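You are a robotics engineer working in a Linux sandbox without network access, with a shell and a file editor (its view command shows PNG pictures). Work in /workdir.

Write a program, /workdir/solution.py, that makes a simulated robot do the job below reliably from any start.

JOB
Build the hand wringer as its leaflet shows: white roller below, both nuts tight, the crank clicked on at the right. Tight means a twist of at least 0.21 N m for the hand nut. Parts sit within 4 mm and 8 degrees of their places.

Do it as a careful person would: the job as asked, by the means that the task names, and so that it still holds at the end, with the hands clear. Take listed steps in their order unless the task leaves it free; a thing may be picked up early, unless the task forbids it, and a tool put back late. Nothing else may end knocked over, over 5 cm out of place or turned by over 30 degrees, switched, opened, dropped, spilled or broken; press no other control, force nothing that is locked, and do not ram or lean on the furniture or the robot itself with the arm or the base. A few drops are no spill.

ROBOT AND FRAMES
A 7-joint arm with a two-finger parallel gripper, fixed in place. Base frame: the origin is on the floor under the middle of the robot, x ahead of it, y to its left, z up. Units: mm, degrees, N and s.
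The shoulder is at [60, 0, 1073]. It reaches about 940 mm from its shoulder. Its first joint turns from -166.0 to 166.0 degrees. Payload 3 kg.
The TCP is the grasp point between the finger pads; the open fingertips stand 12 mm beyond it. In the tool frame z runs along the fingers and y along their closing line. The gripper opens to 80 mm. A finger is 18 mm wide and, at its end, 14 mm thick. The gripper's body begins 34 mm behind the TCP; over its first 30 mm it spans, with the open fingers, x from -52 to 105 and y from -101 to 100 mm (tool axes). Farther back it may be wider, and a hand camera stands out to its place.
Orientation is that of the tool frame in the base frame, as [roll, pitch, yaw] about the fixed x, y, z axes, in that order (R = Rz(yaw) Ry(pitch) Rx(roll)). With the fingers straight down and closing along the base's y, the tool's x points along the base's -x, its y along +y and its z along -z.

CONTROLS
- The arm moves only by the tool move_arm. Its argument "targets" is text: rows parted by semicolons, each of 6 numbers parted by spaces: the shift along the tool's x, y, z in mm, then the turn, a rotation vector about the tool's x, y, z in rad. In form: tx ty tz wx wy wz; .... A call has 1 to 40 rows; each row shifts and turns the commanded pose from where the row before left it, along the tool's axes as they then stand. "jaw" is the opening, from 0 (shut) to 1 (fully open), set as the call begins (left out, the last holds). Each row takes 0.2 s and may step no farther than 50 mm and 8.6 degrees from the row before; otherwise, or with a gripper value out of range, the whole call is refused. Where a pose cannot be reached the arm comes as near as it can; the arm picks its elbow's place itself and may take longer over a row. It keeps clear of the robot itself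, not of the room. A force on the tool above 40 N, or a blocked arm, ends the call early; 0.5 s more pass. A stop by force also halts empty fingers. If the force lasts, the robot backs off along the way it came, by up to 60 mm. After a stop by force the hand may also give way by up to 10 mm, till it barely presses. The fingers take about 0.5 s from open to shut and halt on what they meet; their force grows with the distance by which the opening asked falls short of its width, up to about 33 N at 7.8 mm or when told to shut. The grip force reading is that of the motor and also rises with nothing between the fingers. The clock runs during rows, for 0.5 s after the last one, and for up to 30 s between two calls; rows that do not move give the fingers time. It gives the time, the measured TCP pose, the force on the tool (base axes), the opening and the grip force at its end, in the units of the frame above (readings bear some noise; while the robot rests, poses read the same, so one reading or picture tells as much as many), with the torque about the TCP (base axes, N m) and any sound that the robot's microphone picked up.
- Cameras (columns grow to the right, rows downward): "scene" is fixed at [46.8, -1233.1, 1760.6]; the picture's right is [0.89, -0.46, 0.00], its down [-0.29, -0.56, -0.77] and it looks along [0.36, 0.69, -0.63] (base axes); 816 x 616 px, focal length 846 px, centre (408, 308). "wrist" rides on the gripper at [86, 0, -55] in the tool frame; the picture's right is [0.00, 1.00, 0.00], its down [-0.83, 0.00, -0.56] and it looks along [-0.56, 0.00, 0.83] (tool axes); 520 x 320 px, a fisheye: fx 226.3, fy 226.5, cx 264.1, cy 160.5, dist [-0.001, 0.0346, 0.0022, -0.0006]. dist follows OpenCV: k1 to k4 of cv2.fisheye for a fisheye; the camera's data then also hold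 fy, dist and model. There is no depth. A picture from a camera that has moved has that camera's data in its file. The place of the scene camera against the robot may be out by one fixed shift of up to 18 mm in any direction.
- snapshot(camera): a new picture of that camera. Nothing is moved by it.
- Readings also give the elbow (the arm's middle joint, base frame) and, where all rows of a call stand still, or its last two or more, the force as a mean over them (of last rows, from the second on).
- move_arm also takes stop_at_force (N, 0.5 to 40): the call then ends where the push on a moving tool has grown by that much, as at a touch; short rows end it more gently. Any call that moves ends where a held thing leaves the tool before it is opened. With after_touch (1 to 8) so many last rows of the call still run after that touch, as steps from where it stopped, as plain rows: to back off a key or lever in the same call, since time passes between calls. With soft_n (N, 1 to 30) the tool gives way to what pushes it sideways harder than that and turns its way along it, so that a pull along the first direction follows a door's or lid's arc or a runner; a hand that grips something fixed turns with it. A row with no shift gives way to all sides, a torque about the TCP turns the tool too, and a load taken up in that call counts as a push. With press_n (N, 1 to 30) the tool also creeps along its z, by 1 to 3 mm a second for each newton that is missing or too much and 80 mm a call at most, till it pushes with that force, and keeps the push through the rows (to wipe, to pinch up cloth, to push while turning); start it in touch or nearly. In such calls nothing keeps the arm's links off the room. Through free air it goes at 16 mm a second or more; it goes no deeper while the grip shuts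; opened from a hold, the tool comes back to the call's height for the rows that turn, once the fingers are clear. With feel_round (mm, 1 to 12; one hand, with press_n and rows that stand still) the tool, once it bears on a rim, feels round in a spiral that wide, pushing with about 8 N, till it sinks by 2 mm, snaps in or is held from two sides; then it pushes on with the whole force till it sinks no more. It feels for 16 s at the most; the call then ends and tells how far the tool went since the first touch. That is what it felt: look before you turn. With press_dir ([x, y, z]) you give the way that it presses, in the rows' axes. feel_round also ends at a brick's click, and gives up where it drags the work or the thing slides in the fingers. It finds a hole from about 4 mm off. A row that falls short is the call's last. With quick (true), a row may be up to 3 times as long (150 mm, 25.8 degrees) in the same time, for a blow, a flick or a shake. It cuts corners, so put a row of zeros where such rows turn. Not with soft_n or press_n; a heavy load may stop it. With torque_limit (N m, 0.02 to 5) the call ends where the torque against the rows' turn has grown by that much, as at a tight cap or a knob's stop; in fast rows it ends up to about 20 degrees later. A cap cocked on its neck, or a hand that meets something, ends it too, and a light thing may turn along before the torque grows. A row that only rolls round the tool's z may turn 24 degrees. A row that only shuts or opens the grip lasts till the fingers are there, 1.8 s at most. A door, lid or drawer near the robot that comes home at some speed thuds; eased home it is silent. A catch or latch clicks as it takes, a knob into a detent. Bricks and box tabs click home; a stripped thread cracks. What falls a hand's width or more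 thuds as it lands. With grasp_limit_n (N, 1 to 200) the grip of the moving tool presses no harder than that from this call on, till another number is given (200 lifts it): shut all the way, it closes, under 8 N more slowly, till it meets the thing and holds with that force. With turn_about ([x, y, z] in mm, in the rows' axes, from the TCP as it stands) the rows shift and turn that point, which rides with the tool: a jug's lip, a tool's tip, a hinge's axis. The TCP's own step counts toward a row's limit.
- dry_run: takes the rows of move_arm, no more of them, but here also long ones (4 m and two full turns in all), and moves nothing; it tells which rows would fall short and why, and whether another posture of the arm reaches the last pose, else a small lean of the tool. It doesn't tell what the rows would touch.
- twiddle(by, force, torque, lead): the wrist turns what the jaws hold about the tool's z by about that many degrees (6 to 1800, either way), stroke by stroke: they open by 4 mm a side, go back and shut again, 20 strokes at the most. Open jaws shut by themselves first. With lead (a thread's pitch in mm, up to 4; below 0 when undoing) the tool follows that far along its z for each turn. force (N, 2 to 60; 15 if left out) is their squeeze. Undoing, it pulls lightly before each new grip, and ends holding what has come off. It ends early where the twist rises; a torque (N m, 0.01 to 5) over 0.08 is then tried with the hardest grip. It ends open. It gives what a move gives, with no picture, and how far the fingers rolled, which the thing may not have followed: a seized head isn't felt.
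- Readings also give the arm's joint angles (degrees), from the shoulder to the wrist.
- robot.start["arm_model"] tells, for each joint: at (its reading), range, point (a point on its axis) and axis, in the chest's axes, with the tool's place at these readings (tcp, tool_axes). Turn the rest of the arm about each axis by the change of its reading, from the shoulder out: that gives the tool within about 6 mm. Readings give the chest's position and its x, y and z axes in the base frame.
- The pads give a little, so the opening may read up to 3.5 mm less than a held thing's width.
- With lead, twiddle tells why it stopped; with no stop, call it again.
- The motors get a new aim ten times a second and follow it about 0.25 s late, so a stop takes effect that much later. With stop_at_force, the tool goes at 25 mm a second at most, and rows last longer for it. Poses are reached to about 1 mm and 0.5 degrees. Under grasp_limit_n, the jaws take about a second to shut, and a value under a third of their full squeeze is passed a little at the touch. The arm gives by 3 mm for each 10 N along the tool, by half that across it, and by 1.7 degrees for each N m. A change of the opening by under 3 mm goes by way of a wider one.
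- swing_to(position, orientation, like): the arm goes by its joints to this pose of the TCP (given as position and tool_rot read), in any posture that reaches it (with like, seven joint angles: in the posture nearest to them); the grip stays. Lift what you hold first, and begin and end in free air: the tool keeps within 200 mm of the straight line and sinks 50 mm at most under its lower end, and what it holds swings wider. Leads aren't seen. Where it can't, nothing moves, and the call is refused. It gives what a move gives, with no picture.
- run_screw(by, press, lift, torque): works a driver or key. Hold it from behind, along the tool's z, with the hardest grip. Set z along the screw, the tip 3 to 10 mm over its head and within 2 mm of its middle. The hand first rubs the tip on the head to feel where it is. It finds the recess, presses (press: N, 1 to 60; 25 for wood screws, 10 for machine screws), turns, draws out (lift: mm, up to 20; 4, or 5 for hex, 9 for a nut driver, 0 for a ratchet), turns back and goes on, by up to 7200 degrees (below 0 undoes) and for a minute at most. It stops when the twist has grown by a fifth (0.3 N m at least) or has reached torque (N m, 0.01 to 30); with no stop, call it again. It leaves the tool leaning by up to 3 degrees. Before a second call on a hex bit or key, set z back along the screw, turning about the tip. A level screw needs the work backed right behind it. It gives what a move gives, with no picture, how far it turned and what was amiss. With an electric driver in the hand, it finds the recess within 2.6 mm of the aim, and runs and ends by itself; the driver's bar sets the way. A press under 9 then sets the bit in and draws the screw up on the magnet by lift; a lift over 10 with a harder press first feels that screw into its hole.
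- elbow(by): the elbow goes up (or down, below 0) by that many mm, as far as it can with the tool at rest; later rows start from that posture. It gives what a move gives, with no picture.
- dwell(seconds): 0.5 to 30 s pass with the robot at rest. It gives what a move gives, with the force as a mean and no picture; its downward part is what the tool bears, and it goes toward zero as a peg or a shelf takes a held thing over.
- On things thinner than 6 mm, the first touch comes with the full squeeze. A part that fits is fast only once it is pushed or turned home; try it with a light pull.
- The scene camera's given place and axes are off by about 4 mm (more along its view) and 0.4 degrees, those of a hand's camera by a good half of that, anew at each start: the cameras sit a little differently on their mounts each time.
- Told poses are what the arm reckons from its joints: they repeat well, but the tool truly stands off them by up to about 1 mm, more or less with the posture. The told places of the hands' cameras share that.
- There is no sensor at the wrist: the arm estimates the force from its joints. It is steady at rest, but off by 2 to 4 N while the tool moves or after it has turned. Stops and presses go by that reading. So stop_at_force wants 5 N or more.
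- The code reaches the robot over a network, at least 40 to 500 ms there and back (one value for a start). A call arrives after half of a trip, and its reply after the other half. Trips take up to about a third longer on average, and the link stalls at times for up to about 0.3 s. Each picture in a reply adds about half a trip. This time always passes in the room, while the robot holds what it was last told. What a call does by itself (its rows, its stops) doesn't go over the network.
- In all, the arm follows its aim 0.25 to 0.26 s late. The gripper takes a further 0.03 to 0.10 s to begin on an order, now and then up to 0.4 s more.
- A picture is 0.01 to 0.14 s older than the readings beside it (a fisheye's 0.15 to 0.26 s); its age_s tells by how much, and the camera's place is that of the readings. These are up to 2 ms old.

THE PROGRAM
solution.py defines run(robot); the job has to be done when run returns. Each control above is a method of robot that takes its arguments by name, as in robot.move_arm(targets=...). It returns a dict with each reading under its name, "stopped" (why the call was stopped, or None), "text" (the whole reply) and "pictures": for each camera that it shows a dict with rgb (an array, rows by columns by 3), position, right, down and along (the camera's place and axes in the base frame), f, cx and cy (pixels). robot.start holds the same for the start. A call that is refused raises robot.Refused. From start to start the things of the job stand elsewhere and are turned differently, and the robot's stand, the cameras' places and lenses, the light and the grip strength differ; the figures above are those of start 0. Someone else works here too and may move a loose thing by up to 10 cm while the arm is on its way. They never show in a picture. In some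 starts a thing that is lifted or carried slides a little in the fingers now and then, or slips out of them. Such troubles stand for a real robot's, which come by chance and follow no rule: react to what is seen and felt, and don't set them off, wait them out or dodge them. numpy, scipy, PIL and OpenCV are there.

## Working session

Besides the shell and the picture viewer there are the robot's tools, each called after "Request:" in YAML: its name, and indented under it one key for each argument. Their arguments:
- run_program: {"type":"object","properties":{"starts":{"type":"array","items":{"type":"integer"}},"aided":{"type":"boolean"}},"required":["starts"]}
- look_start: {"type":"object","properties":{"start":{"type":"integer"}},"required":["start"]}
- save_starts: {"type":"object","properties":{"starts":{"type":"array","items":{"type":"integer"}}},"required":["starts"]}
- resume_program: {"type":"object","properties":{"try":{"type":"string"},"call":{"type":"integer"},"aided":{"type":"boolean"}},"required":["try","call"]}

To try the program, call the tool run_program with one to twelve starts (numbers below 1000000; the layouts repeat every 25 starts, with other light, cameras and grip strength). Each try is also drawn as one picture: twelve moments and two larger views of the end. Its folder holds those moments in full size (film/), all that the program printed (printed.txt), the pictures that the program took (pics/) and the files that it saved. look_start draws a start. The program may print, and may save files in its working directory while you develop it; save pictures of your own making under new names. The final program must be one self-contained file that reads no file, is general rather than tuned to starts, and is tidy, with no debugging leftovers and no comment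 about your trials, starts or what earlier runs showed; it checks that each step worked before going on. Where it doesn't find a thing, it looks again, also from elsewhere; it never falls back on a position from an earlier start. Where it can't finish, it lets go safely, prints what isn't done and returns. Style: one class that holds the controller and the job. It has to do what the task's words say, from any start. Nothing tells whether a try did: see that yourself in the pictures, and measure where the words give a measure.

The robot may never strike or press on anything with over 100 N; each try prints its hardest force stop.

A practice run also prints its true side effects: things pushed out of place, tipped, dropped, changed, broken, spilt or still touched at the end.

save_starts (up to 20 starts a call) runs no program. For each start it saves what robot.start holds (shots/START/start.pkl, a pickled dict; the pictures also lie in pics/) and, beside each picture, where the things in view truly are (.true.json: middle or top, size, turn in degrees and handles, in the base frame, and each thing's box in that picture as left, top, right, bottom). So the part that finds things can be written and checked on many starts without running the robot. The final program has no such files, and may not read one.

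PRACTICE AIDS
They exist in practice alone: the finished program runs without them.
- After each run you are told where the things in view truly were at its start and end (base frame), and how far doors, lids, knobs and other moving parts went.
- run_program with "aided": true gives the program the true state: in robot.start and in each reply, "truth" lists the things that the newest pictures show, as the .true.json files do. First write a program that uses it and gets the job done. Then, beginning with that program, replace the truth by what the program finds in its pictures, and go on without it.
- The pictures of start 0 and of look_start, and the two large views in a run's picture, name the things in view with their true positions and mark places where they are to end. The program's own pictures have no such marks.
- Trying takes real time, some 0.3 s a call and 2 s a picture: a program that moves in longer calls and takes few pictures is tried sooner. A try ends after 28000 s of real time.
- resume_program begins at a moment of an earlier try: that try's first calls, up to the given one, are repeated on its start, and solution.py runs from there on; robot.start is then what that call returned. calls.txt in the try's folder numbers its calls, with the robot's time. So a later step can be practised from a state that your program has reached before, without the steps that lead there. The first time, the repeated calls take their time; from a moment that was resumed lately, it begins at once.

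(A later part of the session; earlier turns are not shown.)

Request:
run_program:
  starts: [601,603,605,607,609,611,613,615,618,620,622,624]

```text
start 601: the program ran to its end; ended at 1527 s after 649 calls; force stops 0; side effects: none; picture: runs/069_start601/film.png
truly, at the start (base frame, mm): drain pan middle [379.0, 571.0, 751.0], turned -128.0 degrees; bearing block middle [13.0, 486.0, 750.0], turned 89.0 degrees; bearing block middle [76.0, 416.0, 762.0], turned -4.0 degrees; bearing block middle [206.0, 602.0, 762.0], turned -38.0 degrees; bearing block middle [118.0, 487.0, 762.0], turned -59.0 degrees; pressure pad middle [81.0, 567.0, 743.0], turned -95.0 degrees; buffer middle [52.0, 517.0, 740.0], turned 148.0 degrees; pressure pad middle [143.0, 309.0, 750.0], turned 146.0 degrees; buffer middle [184.0, 389.0, 752.0], turned 56.0 degrees; drive roller middle [422.0, 220.0, 765.0], turned 45.0 degrees; top roller middle [360.0, 176.0, 765.0], turned 45.0 degrees; top beam middle [782.0, 30.0, 749.0], turned -153.0 degrees; hand nut middle [701.0, 210.0, 750.0], turned -68.0 degrees; hand nut middle [680.0, 96.0, 750.0], turned -86.0 degrees; crank middle [582.0, 15.0, 771.0], turned -103.0 degrees; wringer frame middle [505.0, 321.0, 835.0], turned -45.0 degrees
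truly, at the end (base frame, mm): drain pan middle [505.0, 321.0, 766.0], turned -45.0 degrees; bearing block middle [593.0, 232.0, 848.0], turned -45.0 degrees; bearing block middle [416.0, 410.0, 848.0], turned -45.0 degrees; bearing block middle [416.0, 410.0, 807.0], turned -45.0 degrees; bearing block middle [593.0, 232.0, 807.0], turned 135.0 degrees; pressure pad middle [593.0, 232.0, 881.0], turned -45.0 degrees; buffer middle [593.0, 232.0, 890.0], turned 71.0 degrees; drive roller middle [513.0, 313.0, 820.0], turned 45.0 degrees; top roller middle [506.0, 320.0, 861.0], turned 45.0 degrees; top beam middle [504.0, 321.0, 908.0], turned 135.0 degrees; hand nut middle [608.0, 247.0, 923.0], turned -113.0 degrees; crank middle [631.0, 193.0, 793.0], turned -136.0 degrees; wringer frame middle [505.0, 321.0, 835.0], turned -45.0 degrees; wringer board middle [445.0, 261.0, 747.0], turned -45.0 degrees; wringer leaflet middle [701.0, 462.0, 863.0], turned -41.0 degrees; dryer ball middle [985.0, -91.0, 756.0], turned -131.0 degrees
The wringer is built.

start 603: the program ran to its end; ended at 1463 s after 760 calls; force stops 0; side effects: none; picture: runs/069_start603/film.png
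truly, at the start (base frame, mm): drain pan middle [611.0, 452.0, 752.0], turned 88.0 degrees; bearing block middle [462.0, 409.0, 762.0], turned -20.0 degrees; bearing block middle [532.0, 416.0, 762.0], turned 9.0 degrees; bearing block middle [357.0, 511.0, 762.0], turned -157.0 degrees; bearing block middle [354.0, 573.0, 762.0], turned -171.0 degrees; pressure pad middle [433.0, 477.0, 755.0], turned 104.0 degrees; buffer middle [369.0, 376.0, 752.0], turned 43.0 degrees; pressure pad middle [483.0, 655.0, 743.0], turned -19.0 degrees; buffer middle [404.0, 524.0, 752.0], turned -49.0 degrees; drive roller middle [454.0, 157.0, 765.0], turned 0.0 degrees; top roller middle [379.0, 170.0, 765.0], turned 0.0 degrees; top beam middle [498.0, -308.0, 737.0], turned 2.0 degrees; hand nut middle [584.0, -44.0, 750.0], turned -166.0 degrees; hand nut middle [637.0, -204.0, 750.0], turned 115.0 degrees; crank middle [533.0, -97.0, 771.0], turned -78.0 degrees
truly, at the end (base frame, mm): drain pan middle [583.0, 169.0, 766.0], turned 90.0 degrees; bearing block middle [584.0, 45.0, 807.0], turned -90.0 degrees; bearing block middle [584.0, 296.0, 807.0], turned 90.0 degrees; bearing block middle [583.0, 45.0, 848.0], turned -90.0 degrees; pressure pad middle [583.0, 45.0, 881.0], turned -90.0 degrees; buffer middle [582.0, 45.0, 890.0], turned -46.0 degrees; drive roller middle [583.0, 159.0, 820.0], turned 0.0 degrees; top roller middle [583.0, 170.0, 861.0], turned 0.0 degrees; top beam middle [584.0, 171.0, 908.0], turned 90.0 degrees; hand nut middle [604.0, 45.0, 923.0], turned 82.0 degrees; crank middle [583.0, -9.0, 793.0], turned 180.0 degrees; wringer frame middle [584.0, 170.0, 835.0], turned -90.0 degrees; wringer leaflet middle [778.0, 94.0, 863.0], turned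 -90.0 degrees; wringer board middle [499.0, 170.0, 747.0], turned -90.0 degrees; dryer ball middle [632.0, -461.0, 756.0], turned -176.0 degrees
The wringer is built.

start 605: the program ran to its end; ended at 1723 s after 846 calls; force stops 0; side effects: none; picture: runs/069_start605/film.png
truly, at the start (base frame, mm): drain pan middle [30.0, 609.0, 752.0], turned 0.0 degrees; bearing block middle [-40.0, 366.0, 762.0], turned 86.0 degrees; bearing block middle [-16.0, 547.0, 762.0], turned 27.0 degrees; bearing block middle [37.0, 539.0, 762.0], turned -9.0 degrees; bearing block middle [15.0, 343.0, 762.0], turned 129.0 degrees; pressure pad middle [138.0, 462.0, 755.0], turned 56.0 degrees; buffer middle [15.0, 705.0, 740.0], turned -38.0 degrees; pressure pad middle [-121.0, 365.0, 751.0], turned -46.0 degrees; buffer middle [75.0, 679.0, 740.0], turned 57.0 degrees; drive roller middle [343.0, 454.0, 765.0], turned 90.0 degrees; top roller middle [330.0, 379.0, 765.0], turned 90.0 degrees; top beam middle [786.0, 476.0, 748.0], turned 168.0 degrees; hand nut middle [514.0, 587.0, 750.0], turned -24.0 degrees; hand nut middle [633.0, 629.0, 750.0], turned 21.0 degrees; crank middle [553.0, 512.0, 771.0], turned -124.0 degrees; wringer frame middle [330.0, 584.0, 835.0], turned 0.0 degrees
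truly, at the end (base frame, mm): drain pan middle [331.0, 584.0, 766.0], turned 179.0 degrees; bearing block middle [455.0, 583.0, 807.0], turned 180.0 degrees; bearing block middle [456.0, 584.0, 848.0], turned 0.0 degrees; buffer middle [455.0, 584.0, 890.0], turned -38.0 degrees; pressure pad middle [455.0, 583.0, 881.0], turned -180.0 degrees; drive roller middle [343.0, 584.0, 820.0], turned -90.0 degrees; top roller middle [331.0, 584.0, 861.0], turned 90.0 degrees; top beam middle [331.0, 584.0, 908.0], turned 0.0 degrees; hand nut middle [455.0, 604.0, 923.0], turned 7.0 degrees; crank middle [511.0, 591.0, 794.0], turned 90.0 degrees; wringer frame middle [330.0, 584.0, 835.0], turned 0.0 degrees; wringer board middle [330.0, 499.0, 747.0], turned 0.0 degrees; wringer leaflet middle [386.0, 793.0, 863.0], turned 3.0 degrees
The wringer is built.

start 607: the program ran to its end; ended at 1361 s after 608 calls; force stops 0; side effects: none; picture: runs/069_start607/film.png
truly, at the start (base frame, mm): drain pan middle [315.0, 733.0, 752.0], turned 103.0 degrees; bearing block middle [330.0, 466.0, 762.0], turned 128.0 degrees; bearing block middle [116.0, 570.0, 762.0], turned -110.0 degrees; bearing block middle [392.0, 623.0, 762.0], turned 147.0 degrees; bearing block middle [152.0, 715.0, 742.0], turned 152.0 degrees; pressure pad middle [221.0, 413.0, 755.0], turned 147.0 degrees; buffer middle [105.0, 642.0, 740.0], turned 177.0 degrees; pressure pad middle [146.0, 509.0, 755.0], turned -135.0 degrees; buffer middle [213.0, 583.0, 752.0], turned -96.0 degrees; drive roller middle [458.0, 326.0, 765.0], turned 45.0 degrees; top roller middle [395.0, 282.0, 765.0], turned 45.0 degrees; top beam middle [855.0, 108.0, 747.0], turned -129.0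 degrees; hand nut middle [652.0, 246.0, 750.0], turned -150.0 degrees; hand nut middle [730.0, 197.0, 750.0], turned 165.0 degrees; crank middle [663.0, 102.0, 771.0], turned 158.0 degrees; wringer board middle [480.0, 367.0, 747.0], turned -45.0 degrees
truly, at the end (base frame, mm): drain pan middle [540.0, 426.0, 766.0], turned 134.0 degrees; bearing block middle [452.0, 515.0, 807.0], turned 135.0 degrees; bearing block middle [452.0, 515.0, 848.0], turned -45.0 degrees; bearing block middle [628.0, 338.0, 807.0], turned -45.0 degrees; bearing block middle [628.0, 337.0, 848.0], turned -45.0 degrees; pressure pad middle [452.0, 516.0, 881.0], turned 135.0 degrees; buffer middle [628.0, 337.0, 890.0], turned 101.0 degrees; pressure pad middle [628.0, 338.0, 881.0], turned 135.0 degrees; buffer middle [451.0, 516.0, 890.0], turned -99.0 degrees; drive roller middle [549.0, 417.0, 820.0], turned 45.0 degrees; top roller middle [540.0, 425.0, 861.0], turned 45.0 degrees; top beam middle [539.0, 426.0, 908.0], turned 135.0 degrees; hand nut middle [437.0, 501.0, 923.0], turned -167.0 degrees; hand nut middle [643.0, 352.0, 923.0], turned 139.0 degrees; crank middle [667.0, 298.0, 793.0], turned -135.0 degrees; wringer frame middle [540.0, 426.0, 835.0], turned -45.0 degrees
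The wringer is built.

start 609: the program ran to its end; ended at 1810 s after 845 calls; force stops 0; side effects: none; picture: runs/069_start609/film.png
truly, at the start (base frame, mm): drain pan middle [763.0, -28.0, 752.0], turned -135.0 degrees; bearing block middle [651.0, 83.0, 762.0], turned 128.0 degrees; bearing block middle [590.0, 31.0, 762.0], turned 142.0 degrees; bearing block middle [750.0, 58.0, 762.0], turned -152.0 degrees; bearing block middle [619.0, 200.0, 762.0], turned -104.0 degrees; pressure pad middle [831.0, 120.0, 750.0], turned 152.0 degrees; buffer middle [454.0, 91.0, 740.0], turned -142.0 degrees; pressure pad middle [869.0, -25.0, 748.0], turned 173.0 degrees; buffer middle [746.0, 166.0, 752.0], turned -161.0 degrees; drive roller middle [432.0, -139.0, 765.0], turned -45.0 degrees; top roller middle [388.0, -77.0, 765.0], turned -45.0 degrees; top beam middle [224.0, -439.0, 749.0], turned -47.0 degrees; hand nut middle [403.0, -349.0, 750.0], turned -155.0 degrees; hand nut middle [358.0, -465.0, 750.0], turned -50.0 degrees; crank middle [276.0, -302.0, 771.0], turned -164.0 degrees; wringer leaflet middle [634.0, -430.0, 863.0], turned -130.0 degrees
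truly, at the end (base frame, mm): drain pan middle [533.0, -222.0, 766.0], turned -135.0 degrees; bearing block middle [444.0, -310.0, 807.0], turned 45.0 degrees; bearing block middle [622.0, -134.0, 807.0], turned -135.0 degrees; bearing block middle [621.0, -134.0, 848.0], turned -135.0 degrees; bearing block middle [444.0, -310.0, 848.0], turned -135.0 degrees; pressure pad middle [444.0, -310.0, 881.0], turned -135.0 degrees; buffer middle [443.0, -310.0, 890.0], turned -117.0 degrees; pressure pad middle [622.0, -134.0, 881.0], turned -135.0 degrees; buffer middle [623.0, -133.0, 890.0], turned -163.0 degrees; drive roller middle [525.0, -230.0, 820.0], turned -45.0 degrees; top roller middle [533.0, -220.0, 861.0], turned -45.0 degrees; top beam middle [532.0, -222.0, 908.0], turned 45.0 degrees; hand nut middle [607.0, -119.0, 923.0], turned -123.0 degrees; hand nut middle [459.0, -325.0, 923.0], turned -81.0 degrees; crank middle [405.0, -349.0, 793.0], turned -46.0 degrees; wringer frame middle [533.0, -222.0, 835.0], turned -135.0 degrees
Trying again: a pose is out of reach.
Trying again: a pose is out of reach.
Trying again: the pressure pad slipped out of the fingers.
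Trying again: the hand nut slipped out of the fingers.
The wringer is built.

start 611: the program ran to its end; ended at 1499 s after 719 calls; force stops 0; side effects: none; picture: runs/069_start611/film.png
truly, at the start (base frame, mm): drain pan middle [606.0, 513.0, 752.0], turned -26.0 degrees; bearing block middle [479.0, 702.0, 750.0], turned -153.0 degrees; bearing block middle [289.0, 616.0, 762.0], turned 128.0 degrees; bearing block middle [444.0, 553.0, 762.0], turned 65.0 degrees; bearing block middle [366.0, 652.0, 762.0], turned -22.0 degrees; pressure pad middle [321.0, 495.0, 755.0], turned -150.0 degrees; buffer middle [431.0, 499.0, 752.0], turned -175.0 degrees; pressure pad middle [388.0, 437.0, 755.0], turned -115.0 degrees; buffer middle [262.0, 477.0, 740.0], turned -165.0 degrees; drive roller middle [404.0, 207.0, 765.0], turned 0.0 degrees; top roller middle [329.0, 220.0, 765.0], turned 0.0 degrees; top beam middle [543.0, -203.0, 749.0], turned -169.0 degrees; hand nut middle [526.0, 37.0, 750.0], turned 0.0 degrees; hand nut middle [589.0, -91.0, 750.0], turned 15.0 degrees; crank middle [434.0, -30.0, 771.0], turned -177.0 degrees; wringer frame middle [534.0, 220.0, 835.0], turned -90.0 degrees
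truly, at the end (base frame, mm): drain pan middle [532.0, 221.0, 766.0], turned -90.0 degrees; bearing block middle [532.0, 95.0, 848.0], turned 90.0 degrees; bearing block middle [533.0, 345.0, 848.0], turned 90.0 degrees; bearing block middle [534.0, 345.0, 807.0], turned 90.0 degrees; bearing block middle [533.0, 95.0, 807.0], turned -90.0 degrees; pressure pad middle [532.0, 95.0, 881.0], turned -90.0 degrees; buffer middle [533.0, 345.0, 890.0], turned -176.0 degrees; pressure pad middle [533.0, 345.0, 881.0], turned -90.0 degrees; buffer middle [532.0, 95.0, 890.0], turned -166.0 degrees; drive roller middle [534.0, 209.0, 820.0], turned 0.0 degrees; top roller middle [533.0, 219.0, 861.0], turned 0.0 degrees; top beam middle [533.0, 219.0, 908.0], turned -90.0 degrees; hand nut middle [553.0, 95.0, 923.0], turned -28.0 degrees; hand nut middle [513.0, 345.0, 923.0], turned -37.0 degrees; crank middle [533.0, 40.0, 793.0], turned 180.0 degrees; wringer frame middle [533.0, 220.0, 835.0], turned -90.0 degrees
Trying again: the hand nut slipped out of the fingers.
The wringer is built.

start 613: the program ran to its end; ended at 1574 s after 689 calls; force stops 0; side effects: none; picture: runs/069_start613/film.png
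truly, at the start (base frame, mm): drain pan middle [361.0, 637.0, 752.0], turned 46.0 degrees; bearing block middle [381.0, 395.0, 762.0], turned 94.0 degrees; bearing block middle [334.0, 508.0, 762.0], turned 149.0 degrees; bearing block middle [223.0, 412.0, 762.0], turned 51.0 degrees; bearing block middle [130.0, 496.0, 762.0], turned 37.0 degrees; pressure pad middle [152.0, 373.0, 750.0], turned -30.0 degrees; buffer middle [467.0, 590.0, 740.0], turned 169.0 degrees; pressure pad middle [290.0, 290.0, 755.0], turned 167.0 degrees; buffer middle [328.0, 379.0, 752.0], turned -49.0 degrees; drive roller middle [493.0, 220.0, 765.0], turned 45.0 degrees; top roller middle [431.0, 176.0, 765.0], turned 45.0 degrees; top beam middle [843.0, -73.0, 746.0], turned -115.0 degrees; hand nut middle [703.0, 112.0, 750.0], turned -156.0 degrees; hand nut middle [789.0, 148.0, 750.0], turned 122.0 degrees; crank middle [680.0, 4.0, 771.0], turned 106.0 degrees; wringer board middle [515.0, 261.0, 747.0], turned -45.0 degrees
truly, at the end (base frame, mm): drain pan middle [575.0, 321.0, 766.0], turned 134.0 degrees; bearing block middle [488.0, 409.0, 807.0], turned 135.0 degrees; bearing block middle [664.0, 233.0, 807.0], turned 134.0 degrees; bearing block middle [487.0, 409.0, 848.0], turned 135.0 degrees; bearing block middle [664.0, 233.0, 848.0], turned -45.0 degrees; pressure pad middle [663.0, 233.0, 881.0], turned 135.0 degrees; buffer middle [663.0, 232.0, 890.0], turned 6.0 degrees; drive roller middle [585.0, 312.0, 820.0], turned 45.0 degrees; top roller middle [576.0, 321.0, 861.0], turned 45.0 degrees; top beam middle [576.0, 321.0, 908.0], turned -45.0 degrees; hand nut middle [678.0, 247.0, 923.0], turned 66.0 degrees; crank middle [704.0, 193.0, 793.0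], turned 46.0 degrees; wringer frame middle [576.0, 321.0, 835.0], turned -45.0 degrees; wringer board middle [516.0, 261.0, 747.0], turned -45.0 degrees; wringer leaflet middle [757.0, 460.0, 863.0], turned -41.0 degrees; dryer ball middle [1056.0, -91.0, 756.0], turned -131.0 degrees
Trying again: the drain pan slipped out of the fingers.
Trying again: the blue roller slipped out of the fingers.
The wringer is built.

start 615: the program ran to its end; ended at 1499 s after 778 calls; force stops 0; side effects: none; picture: runs/069_start615/film.png
truly, at the start (base frame, mm): drain pan middle [452.0, 480.0, 752.0], turned -45.0 degrees; bearing block middle [221.0, 482.0, 750.0], turned 60.0 degrees; bearing block middle [305.0, 569.0, 742.0], turned 66.0 degrees; bearing block middle [349.0, 205.0, 762.0], turned -93.0 degrees; bearing block middle [549.0, 515.0, 750.0], turned -130.0 degrees; pressure pad middle [382.0, 420.0, 755.0], turned -147.0 degrees; buffer middle [416.0, 282.0, 752.0], turned -27.0 degrees; pressure pad middle [162.0, 427.0, 742.0], turned -23.0 degrees; buffer middle [329.0, 515.0, 752.0], turned 152.0 degrees; drive roller middle [564.0, 149.0, 765.0], turned 45.0 degrees; top roller middle [501.0, 105.0, 765.0], turned 45.0 degrees; top beam middle [808.0, -150.0, 749.0], turned -41.0 degrees; hand nut middle [851.0, 130.0, 750.0], turned -29.0 degrees; hand nut middle [857.0, 3.0, 750.0], turned -38.0 degrees; crank middle [800.0, 41.0, 771.0], turned -95.0 degrees; wringer frame middle [646.0, 250.0, 835.0], turned -45.0 degrees
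truly, at the end (base frame, mm): drain pan middle [646.0, 250.0, 766.0], turned -44.0 degrees; bearing block middle [557.0, 339.0, 848.0], turned 135.0 degrees; bearing block middle [735.0, 162.0, 848.0], turned 135.0 degrees; bearing block middle [734.0, 161.0, 807.0], turned 135.0 degrees; bearing block middle [558.0, 338.0, 807.0], turned 135.0 degrees; pressure pad middle [557.0, 339.0, 881.0], turned 134.0 degrees; pressure pad middle [734.0, 162.0, 881.0], turned 135.0 degrees; buffer middle [734.0, 161.0, 890.0], turned 153.0 degrees; drive roller middle [655.0, 240.0, 820.0], turned 45.0 degrees; top roller middle [647.0, 250.0, 861.0], turned 45.0 degrees; top beam middle [646.0, 250.0, 908.0], turned -45.0 degrees; hand nut middle [543.0, 324.0, 923.0], turned -42.0 degrees; hand nut middle [749.0, 176.0, 923.0], turned -53.0 degrees; crank middle [775.0, 121.0, 793.0], turned 53.0 degrees; wringer frame middle [646.0, 250.0, 835.0], turned -45.0 degrees; wringer board middle [586.0, 190.0, 747.0], turned -45.0 degrees
Trying again: the crank slipped out of the fingers.
The wringer is built.

start 618: the program ran to its end; ended at 1428 s after 660 calls; force stops 0; side effects: none; picture: runs/069_start618/film.png
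truly, at the start (base frame, mm): drain pan middle [305.0, 743.0, 752.0], turned 128.0 degrees; bearing block middle [143.0, 604.0, 762.0], turned 47.0 degrees; bearing block middle [194.0, 538.0, 762.0], turned -45.0 degrees; bearing block middle [123.0, 665.0, 762.0], turned 142.0 degrees; bearing block middle [180.0, 466.0, 762.0], turned -170.0 degrees; pressure pad middle [138.0, 741.0, 748.0], turned -36.0 degrees; buffer middle [135.0, 497.0, 752.0], turned 46.0 degrees; pressure pad middle [75.0, 557.0, 755.0], turned 180.0 degrees; buffer middle [209.0, 733.0, 752.0], turned 61.0 degrees; drive roller middle [422.0, 361.0, 765.0], turned 45.0 degrees; top roller middle [360.0, 317.0, 765.0], turned 45.0 degrees; top beam middle [818.0, 98.0, 737.0], turned 48.0 degrees; hand nut middle [684.0, 367.0, 750.0], turned 112.0 degrees; hand nut middle [789.0, 228.0, 750.0], turned 10.0 degrees; crank middle [718.0, 157.0, 771.0], turned 42.0 degrees; wringer board middle [445.0, 402.0, 747.0], turned -45.0 degrees
truly, at the end (base frame, mm): drain pan middle [506.0, 462.0, 766.0], turned 135.0 degrees; bearing block middle [417.0, 550.0, 848.0], turned 135.0 degrees; bearing block middle [417.0, 551.0, 807.0], turned -45.0 degrees; bearing block middle [594.0, 374.0, 848.0], turned 135.0 degrees; bearing block middle [593.0, 374.0, 807.0], turned 135.0 degrees; pressure pad middle [594.0, 374.0, 881.0], turned -45.0 degrees; buffer middle [417.0, 550.0, 890.0], turned 45.0 degrees; pressure pad middle [417.0, 551.0, 881.0], turned 135.0 degrees; buffer middle [594.0, 374.0, 890.0], turned 62.0 degrees; drive roller middle [514.0, 453.0, 820.0], turned 45.0 degrees; top roller middle [506.0, 462.0, 861.0], turned 45.0 degrees; top beam middle [505.0, 463.0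, 908.0], turned 135.0 degrees; hand nut middle [402.0, 536.0, 923.0], turned 82.0 degrees; hand nut middle [608.0, 388.0, 923.0], turned 1.0 degrees; crank middle [634.0, 335.0, 793.0], turned 45.0 degrees; wringer frame middle [505.0, 462.0, 835.0], turned -45.0 degrees
Trying again: the crank slipped out of the fingers.
The wringer is built.

start 620: the program ran to its end; ended at 1337 s after 671 calls; force stops 0; side effects: none; picture: runs/069_start620/film.png
truly, at the start (base frame, mm): drain pan middle [750.0, 178.0, 752.0], turned -133.0 degrees; bearing block middle [453.0, 137.0, 762.0], turned -165.0 degrees; bearing block middle [520.0, 24.0, 762.0], turned -17.0 degrees; bearing block middle [591.0, 52.0, 762.0], turned 0.0 degrees; bearing block middle [564.0, 292.0, 750.0], turned 75.0 degrees; pressure pad middle [542.0, 129.0, 755.0], turned -86.0 degrees; buffer middle [499.0, 283.0, 740.0], turned 0.0 degrees; pressure pad middle [446.0, 77.0, 755.0], turned 62.0 degrees; buffer middle [562.0, 218.0, 752.0], turned 88.0 degrees; drive roller middle [554.0, -193.0, 765.0], turned 0.0 degrees; top roller middle [479.0, -180.0, 765.0], turned 0.0 degrees; top beam middle [580.0, -645.0, 747.0], turned -124.0 degrees; hand nut middle [733.0, -369.0, 750.0], turned 166.0 degrees; hand nut middle [739.0, -475.0, 750.0], turned 99.0 degrees; crank middle [571.0, -472.0, 771.0], turned -22.0 degrees; wringer frame middle [684.0, -180.0, 835.0], turned -90.0 degrees
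truly, at the end (base frame, mm): drain pan middle [683.0, -180.0, 766.0], turned -90.0 degrees; bearing block middle [684.0, -54.0, 848.0], turned 90.0 degrees; bearing block middle [684.0, -305.0, 807.0], turned -90.0 degrees; bearing block middle [684.0, -54.0, 807.0], turned -90.0 degrees; bearing block middle [684.0, -304.0, 848.0], turned -90.0 degrees; pressure pad middle [684.0, -55.0, 881.0], turned -90.0 degrees; buffer middle [684.0, -305.0, 890.0], turned 16.0 degrees; pressure pad middle [684.0, -305.0, 881.0], turned 90.0 degrees; buffer middle [684.0, -55.0, 890.0], turned 87.0 degrees; drive roller middle [684.0, -191.0, 820.0], turned 0.0 degrees; top roller middle [684.0, -180.0, 861.0], turned 0.0 degrees; top beam middle [684.0, -181.0, 908.0], turned -90.0 degrees; hand nut middle [664.0, -55.0, 923.0], turned 89.0 degrees; hand nut middle [705.0, -305.0, 923.0], turned 16.0 degrees; crank middle [683.0, -359.0, 793.0], turned 1.0 degrees; wringer frame middle [684.0, -180.0, 835.0], turned -90.0 degrees
The wringer is built.

start 622: the program ran to its end; ended at 2388 s after 1421 calls; force stops 0; side effects: none; picture: runs/069_start622/film.png
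truly, at the start (base frame, mm): drain pan middle [418.0, 678.0, 752.0], turned -36.0 degrees; bearing block middle [262.0, 468.0, 762.0], turned 113.0 degrees; bearing block middle [364.0, 588.0, 762.0], turned 141.0 degrees; bearing block middle [528.0, 685.0, 750.0], turned 121.0 degrees; bearing block middle [187.0, 544.0, 762.0], turned -124.0 degrees; pressure pad middle [487.0, 555.0, 755.0], turned 103.0 degrees; buffer middle [294.0, 601.0, 752.0], turned -104.0 degrees; pressure pad middle [380.0, 476.0, 755.0], turned -160.0 degrees; buffer middle [235.0, 422.0, 740.0], turned -92.0 degrees; drive roller middle [528.0, 326.0, 765.0], turned 45.0 degrees; top roller middle [466.0, 282.0, 765.0], turned 45.0 degrees; top beam middle [894.0, 32.0, 745.0], turned -117.0 degrees; hand nut middle [754.0, 223.0, 750.0], turned -7.0 degrees; hand nut middle [839.0, 274.0, 750.0], turned -7.0 degrees; crank middle [722.0, 167.0, 771.0], turned -45.0 degrees; wringer board middle [551.0, 367.0, 747.0], turned -45.0 degrees
truly, at the end (base frame, mm): drain pan middle [609.0, 425.0, 766.0], turned -45.0 degrees; bearing block middle [522.0, 515.0, 848.0], turned 135.0 degrees; bearing block middle [697.0, 336.0, 807.0], turned 134.0 degrees; bearing block middle [521.0, 515.0, 807.0], turned 134.0 degrees; bearing block middle [697.0, 337.0, 849.0], turned 134.0 degrees; pressure pad middle [521.0, 515.0, 881.0], turned 134.0 degrees; buffer middle [522.0, 514.0, 890.0], turned -103.0 degrees; pressure pad middle [697.0, 336.0, 882.0], turned 134.0 degrees; buffer middle [698.0, 335.0, 891.0], turned -107.0 degrees; drive roller middle [619.0, 415.0, 820.0], turned 45.0 degrees; top roller middle [608.0, 427.0, 861.0], turned 43.0 degrees; top beam middle [610.0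, 426.0, 908.0], turned 134.0 degrees; hand nut middle [507.0, 501.0, 923.0], turned 5.0 degrees; hand nut middle [711.0, 351.0, 923.0], turned -51.0 degrees; crank middle [737.0, 294.0, 793.0], turned -148.0 degrees; wringer frame middle [609.0, 426.0, 835.0], turned -46.0 degrees
The wringer is built.

start 624: the program ran to its end; ended at 2022 s after 935 calls; force stops 1, the hardest at 40 N; side effects: none; picture: runs/069_start624/film.png
truly, at the start (base frame, mm): drain pan middle [381.0, 480.0, 752.0], turned -45.0 degrees; bearing block middle [275.0, 569.0, 762.0], turned -103.0 degrees; bearing block middle [243.0, 324.0, 762.0], turned -127.0 degrees; bearing block middle [373.0, 401.0, 762.0], turned -144.0 degrees; bearing block middle [96.0, 379.0, 762.0], turned 162.0 degrees; pressure pad middle [267.0, 421.0, 755.0], turned -134.0 degrees; buffer middle [204.0, 293.0, 752.0], turned -146.0 degrees; pressure pad middle [150.0, 465.0, 751.0], turned 87.0 degrees; buffer middle [349.0, 310.0, 752.0], turned -25.0 degrees; drive roller middle [493.0, 149.0, 765.0], turned 45.0 degrees; top roller middle [431.0, 105.0, 765.0], turned 45.0 degrees; top beam middle [882.0, -73.0, 748.0], turned 79.0 degrees; hand nut middle [741.0, 146.0, 750.0], turned -20.0 degrees; hand nut middle [764.0, 11.0, 750.0], turned 174.0 degrees; crank middle [689.0, -43.0, 771.0], turned 37.0 degrees; wringer board middle [515.0, 190.0, 747.0], turned -45.0 degrees
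truly, at the end (base frame, mm): drain pan middle [573.0, 254.0, 766.0], turned -45.0 degrees; bearing block middle [484.0, 342.0, 849.0], turned -45.0 degrees; bearing block middle [661.0, 166.0, 807.0], turned -45.0 degrees; bearing block middle [484.0, 342.0, 807.0], turned 135.0 degrees; bearing block middle [661.0, 166.0, 848.0], turned -45.0 degrees; pressure pad middle [483.0, 342.0, 882.0], turned -45.0 degrees; drive roller middle [562.0, 264.0, 820.0], turned -135.0 degrees; top roller middle [573.0, 253.0, 861.0], turned 47.0 degrees; top beam middle [573.0, 253.0, 908.0], turned 135.0 degrees; hand nut middle [469.0, 327.0, 923.0], turned -56.0 degrees; hand nut middle [676.0, 180.0, 923.0], turned 124.0 degrees; crank middle [692.0, -43.0, 771.0], turned 36.0 degrees; wringer board middle [514.0, 192.0, 747.0], turned -45.0 degrees; wringer frame middle [572.0, 254.0, 835.0], turned -45.0 degrees; dryer ball middle [1056.0, -162.0, 756.0], turned -131.0 degrees; ball holder middle [982.0, -333.0, 742.0], turned -45.0 degrees
Trying again: the bearing block slipped out of the fingers.
Trying again: the crank does not click on.
Trying again: the crank does not click on.
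Trying again: the crank does not click on.
Stopped: the crank does not click on. Not done: crank.
```

```bash
cd /workdir; ls runs/069_start624 runs/069_start624/pics | head -30; wc -l runs/069_start624/calls.txt; cat src/h_build.py
```

```text
runs/069_start624:
calls.txt
film
film.png
pics
printed.txt
solution.py

runs/069_start624/pics:
000_scene.json
000_scene.png
000_wrist.json
000_wrist.png
005_wrist.json
005_wrist.png
009_wrist.json
009_wrist.png
014_wrist.json
014_wrist.png
018_wrist.json
018_wrist.png
024_wrist.json
024_wrist.png
028_wrist.json
028_wrist.png
032_wrist.json
032_wrist.png
037_wrist.json
037_wrist.png
041_wrist.json
935 runs/069_start624/calls.txt

    # ------------------------------------------------------------ building

    def over(self, step, seat, height):
        """The tool pose that has the held part this far above its seat."""
        return self.frame @ pose(height * step.seat[:3, 2]) @ seat @ inv(self.held.in_hand)

    def offset(self, step, seat):
        """Where the gripped spot of the held part is, in the axes of its seat."""
        spot = inv(self.held.in_hand)[:3, 3]
        offset = (apply(inv(self.frame), self.tool[:3, 3]) - apply(seat, spot)) @ step.seat[:3, :3]
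        LOG("offset", offset)  # DEV
        return offset

    def check_frame(self, views, frame=None):
        """Follows the frame, which stands loose on the board. False if the views show that it is not there."""
        frame = self.frame if frame is None else frame
        screens = [(part.kind.body, frame @ inv(self.frame) @ part.pose) for part in self.built.values()]
        screens += [(self.held.kind.body, self.tool @ self.held.in_hand)] if self.held else []
        shown = sum(outline(FRAME.body, frame, view, screens).lengths.sum() for view in views)
        if shown < 300:
            return True
        readings = [fit(FRAME.body, frame, views, (mm, mm, 0.3, 0.02, 0.02, degrees), reaches, screens, frame)
                    for mm, degrees, reaches in ((1.5, 0.2, (4, 3, 2, 1.5)), (4, 1, (10, 8, 6, 4, 3, 2, 1.5)))]
        scores = [rating(FRAME, reading, views, screens) for reading in readings]
        nudged = int(scores[1] > max(0.3, 1.3 * scores[0]))
        frame, score = readings[nudged], scores[nudged]
        SEEN("frame", Record(kind=FRAME, pose=frame, score=f"{score:.2f} L{shown:.0f}" + nudged * " NUDGED"), views)  # DEV
        if score < 0.2:
            return shown < 1000 or score == 0
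        for part in self.built.values():
            part.pose = frame @ inv(self.frame) @ part.pose
        self.frame = frame
        return True

    def find_frame_again(self):
        view = self.look_at(apply(self.frame, 60 * EZ), 400, heading(self.frame[:3, 1]))
        places = itertools.product(range(-120, 121, 30), range(-120, 121, 30), range(-28, 29, 4))
        poses = [self.frame @ shift(x, y) @ turn(EZ, yaw) for x, y, yaw in places]
        frame = scan(FRAME, poses, [view], (10, 10, 0.3, 0.02, 0.02, 3))
        if not self.check_frame([view], frame) and not self.check_frame([view]):
            raise Trouble("the frame is nowhere to be seen")
        for s in SIDES:
            post = apply(self.frame, (s * POST_X, 0, 150))
            self.check_frame([view, self.look_at(post, 200, heading(self.frame[:3, 1]) + s * 60)])

    def has_tipped(self, view):
        """Reads the hold anew, and tells whether the part has turned in the fingers."""
        before = self.held.in_hand
        self.check_hold(view)
        return gap(before, self.held.in_hand)[1] > 5

    def line_up(self, step):
        """Brings the held part before its place. Gives its seat, turned to suit the hold."""
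        for _ in range(3):
            plan = self.choose_grip(self.held, self.present_hold(), *self.seats(step))
            if not plan:
                break
            seat = pose(-step.slack * step.seat[:3, 2]) @ inv(self.frame) @ plan.end
            self.travel(self.over(step, seat, step.entry + 12))
            view = self.look()
            tipped = self.has_tipped(view)
            if not self.check_frame([view]):
                raise Upset("the frame is not where it was")
            if not tipped:
                self.move(self.over(step, seat, step.entry + 10), self.over(step, seat, step.entry + 4), speed=50)
                MARK("lined")  # DEV
                return seat
        raise Trouble(f"the {step.name} sits badly in the fingers")

    def feel(self, step, radius, force):
        self.move(rest=10, press_n=force, feel_round=radius, press_dir=self.in_tool(-(self.frame @ step.seat)[:3, 2]))

    def lower_in(self, step):
        """Lowers the held part into its place, feeling for it where it catches, and lets go once it is deep enough.
        The pan is always felt in, as it stands hardly higher with one end on its rim."""
        deep_enough = lambda: self.offset(step, seat)[2] < step.slack + 2.5
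        for radius in (3, 6):
            seat = self.line_up(step)
            self.move(self.over(step, seat, step.slack - 1), stop_at_force=7, speed=15)
            for _ in range(2):
                if not deep_enough():
                    self.feel(step, radius, 8)
            if deep_enough() and not (step.kind.long and self.has_tipped(self.look())):
                if step.kind is PAN:
                    self.feel(step, 3, 8)
                    self.offset(step, seat)  # DEV
                return self.let_go(away=EZ * (step.entry - step.slack + 30))
            self.move(shift(z=step.entry + 12 - self.offset(step, seat)[2]) @ self.aim, speed=50)
        raise Trouble(f"the {step.name} does not go in")

    def click_on(self, step):
        """Pushes the crank onto the shaft till it clicks. A short, light pull tries it and draws the roller back
        to the middle of its play."""
        for radius, force in ((3, 12), (5, 14), (5, 17)):
            seat, self.clicked = self.line_up(step), False
            self.move(self.over(step, seat, -3), stop_at_force=6, speed=10)
            for _ in range(2):
                if not self.clicked:
                    self.feel(step, radius, force)
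            outward = self.frame[:3, 0]
            self.move(pose(1.5 * outward) @ self.tool, speed=8)
            if self.clicked:
                return self.let_go()
            self.move(pose((step.entry + 12 - self.offset(step, seat)[2]) * outward) @ self.aim, stop_at_force=12, speed=20)
        raise Trouble("the crank does not click on")

    def inspect(self, step, views):
        """Where the views show the step's part on or above its seat."""
        sort, seat = step.kind, self.frame @ step.seat
        screens = self.screens(seat[:3, 3], self.built.get(step.name))
        if sort.long:
            shifts = np.mgrid[-12:13:2, -4:5:2, 0:step.entry:2].reshape(3, -1).T
        else:
            shifts = np.outer(np.arange(-3, 3), EZ)
        shifts, guesses = shifts @ seat[:3, :3].T, []
        rolls = range(0, 360, 6) if sort is CRANK else range(0, 60, 6) if sort is NUT else (0,)
        for roll, height in itertools.product(rolls, (0,) if sort.long else np.arange(2, step.entry, 6)):
            T = seat @ shift(z=height) @ turn(EZ, roll)
            scores = likeness(sort, T, views, shifts, screens, rough=True)
            guesses.append((scores.max(), pose(shifts[scores.argmax()]) @ T))
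        guesses = [seat] + [guess for _, guess in sorted(guesses, key=lambda guess: -guess[0])[:3]]
        readings = [fit(sort.body, T, views, (1.5, 1.5, 1.5, 1, 1, 4), (3, 2, 1.5), screens, T) for T in guesses]
        scores = np.array([rating(sort, T, views, screens) for T in readings])
        best = scores.argmax() if scores.max() > 1.15 * scores[0] else 0
        offset = (inv(seat) @ readings[best])[:3, 3]
        part = Record(kind=sort, pose=readings[best], score=scores[best], tipped=True, offset=offset)
        SEEN("built", part, views)  # DEV
        return part

    def confirm(self, step):
        """Looks at the part just put in. It stays on the list of built parts only if it sits in its place."""
        middle = apply(self.frame @ step.seat, step.kind.spot)
        facing = heading(self.frame[:3, 1] if step.kind.long else self.frame[:3, 3] - middle)
        self.move(rest=1, opening=80)
        views = []
        for turned in (None, 0, 60):
            views.append(self.look() if turned is None else self.look_at(middle, 170, facing + turned))
            if not self.check_frame(views) and turned is not None:
                self.find_frame_again()
                views = [self.look_at(apply(self.frame @ step.seat, step.kind.spot), 170, facing)]
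            part = self.inspect(step, views)
            TRUTH(step.kind.name.split()[-1])  # DEV
            seated = (np.abs(part.offset) < (3, 3, step.slack + 3 if step.kind is NUT else 3)).all()
            if seated and part.score > (0.22 if turned is None else 0.16):
                self.built[step.name] = part
                return
        del self.built[step.name]
        if part.score > 0.15 and step.kind.long:
            self.loose.append(part)
        self.hints[step.kind.name] = [(middle, 250 if step.kind.long else 340)]
        raise Trouble(f"the {step.name} is not seen in its place")

    def put_in(self, step):
        if step.name not in self.built:
            if step.kind.long and step.kind is not PAN:
                self.make_room(step)
            self.fetch(step)
            highest = step.seat
            try:
                (self.click_on if step.kind is CRANK else self.lower_in)(step)
            except Lost:
                if np.linalg.norm((inv(self.frame @ step.seat) @ self.tool)[:2, 3]) > 30:
                    raise
                highest = step.seat @ shift(z=step.entry)
            self.built[step.name] = Record(kind=step.kind, pose=self.frame @ highest)
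        self.confirm(step)

    def twists(self, count, degrees, enough=np.inf):
        """Rolls the hand clockwise in steps and gives the torque against it after each."""
        torques = []
        while len(torques) < count and max(torques, default=0) < enough:
            self.move(self.aim @ turn(EZ, degrees))
            torques.append(self.reply["ft_torque"][2])
        LOG("   torques", np.array(torques))  # DEV
        return np.array(torques)

    def take_nut(self, nut, roll=0.0):
        """Puts the open fingers round a nut on its stud, with the wrist this far from the middle of its range."""
        tools = np.array([aimed(-EZ, turn(EZ, yaw)[:3, 0], nut.pose[:3, 3] + 15 * EZ) for yaw in range(0, 360, 10)])
        joints, spare = postures(self.arm, tools)
        tool = tools[np.where(spare > 0, np.abs(joints[:, 6] - (self.arm.low + self.arm.high)[6] / 2 - roll), 999).argmin()]
        self.move(rest=1, opening=46)
        self.travel(shift(z=30) @ tool)
        if self.move(tool, stop_at_force=10, speed=25) and gap(self.tool, tool)[0] > 3:
            raise Trouble("the fingers met something on their way to the nut")

    def tighten(self, step):
        """Runs a nut down till it is seen on the beam, then turns it on till the twist is well over the one asked."""
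        felt = [0.0]
        for _ in range(6):
            self.take_nut(self.built[step.name])
            turns = np.clip(self.built[step.name].offset[2] / THREAD + 0.5, 1, 3)
            stopped = self.note(self.robot.twiddle(by=round(360 * turns), lead=THREAD, torque=TIGHT))
            self.settle(self.tool)
            self.move(shift(z=25) @ self.aim, opening=60)
            view = self.look()
            self.check_frame([view])
            nut = self.inspect(step, [view])
            TRUTH("nut")  # DEV
            if nut.score > 0.12:
                self.built[step.name] = nut
            if self.built[step.name].offset[2] > (3 if stopped else 1):
                continue
            self.take_nut(self.built[step.name], -40)
            start = self.aim
            for _ in range(4):
                idle = self.twists(6, 4).mean()
                self.move(rest=3, opening=0)
                felt.append(np.sort(self.twists(12, 5, idle + 2.8 * TIGHT) - idle)[-2:].mean())
                LOG("twist", felt[-1], idle)  # DEV
                self.move(rest=2, opening=46)
                if any(min(felt[-strokes:]) > margin * TIGHT for strokes, margin in ((1, 2.1), (2, 1.5), (3, 1.3))):
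                    self.move(shift(z=40) @ self.aim)
                    return
                self.move(start)
        raise Trouble(f"the {step.name} does not get tight")

    # ------------------------------------------------------------ the job

    def insist(self, action, *arguments, tries=8):
        """Does something, and tries again with empty hands when it goes wrong, unless it keeps going wrong the same way."""
        upset, troubles = False, []
        while True:
            try:
                if upset and self.wood is not None:
                    self.move(shift(z=60) @ self.aim, speed=50)
                    self.find_frame_again()
                if self.held:
                    self.set_down(self.held.origin)
                return action(*arguments)
            except (Trouble, ValueError, self.robot.Refused) as trouble:
                upset = isinstance(trouble, Upset)
                troubles.append(str(trouble))
                LOG("TROUBLE", trouble)  # DEV
                if len(troubles) == tries or troubles.count(str(trouble)) == 4 and not isinstance(trouble, Lost):
                    raise Trouble(str(trouble)) from trouble
                print(f"Trying again: {trouble}.")

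    def get_bearings(self):
        if getattr(self, "resumed", False): return  # DEV
        self.survey([self.find_workplace()])

    def stand_back(self):
        self.move(self.way_out(self.aim, self.joints)[0], speed=100)
        self.move(shift(z=40) @ self.aim, opening=80)

    def work(self):
        to_do = list(LEAFLET)
        to_do = [step for step in to_do if step.name not in self.built]  # DEV
        try:
            self.insist(self.get_bearings, tries=3)
            while to_do:
                MARK(to_do[0].name)  # DEV
                self.insist(self.put_in, to_do[0])
                if to_do[0].kind is NUT:
                    self.insist(self.tighten, to_do[0], tries=2)
                to_do.pop(0)
            print("The wringer is built.")
        except Trouble as trouble:
            print(f"Stopped: {trouble}. Not done: {', '.join(step.name for step in to_do)}.")
        MARK("end")  # DEV
        if self.frame is not None:
            with contextlib.suppress(Trouble):
                self.insist(self.stand_back, tries=3)


def run(robot):
    Wringer(robot).work()
```

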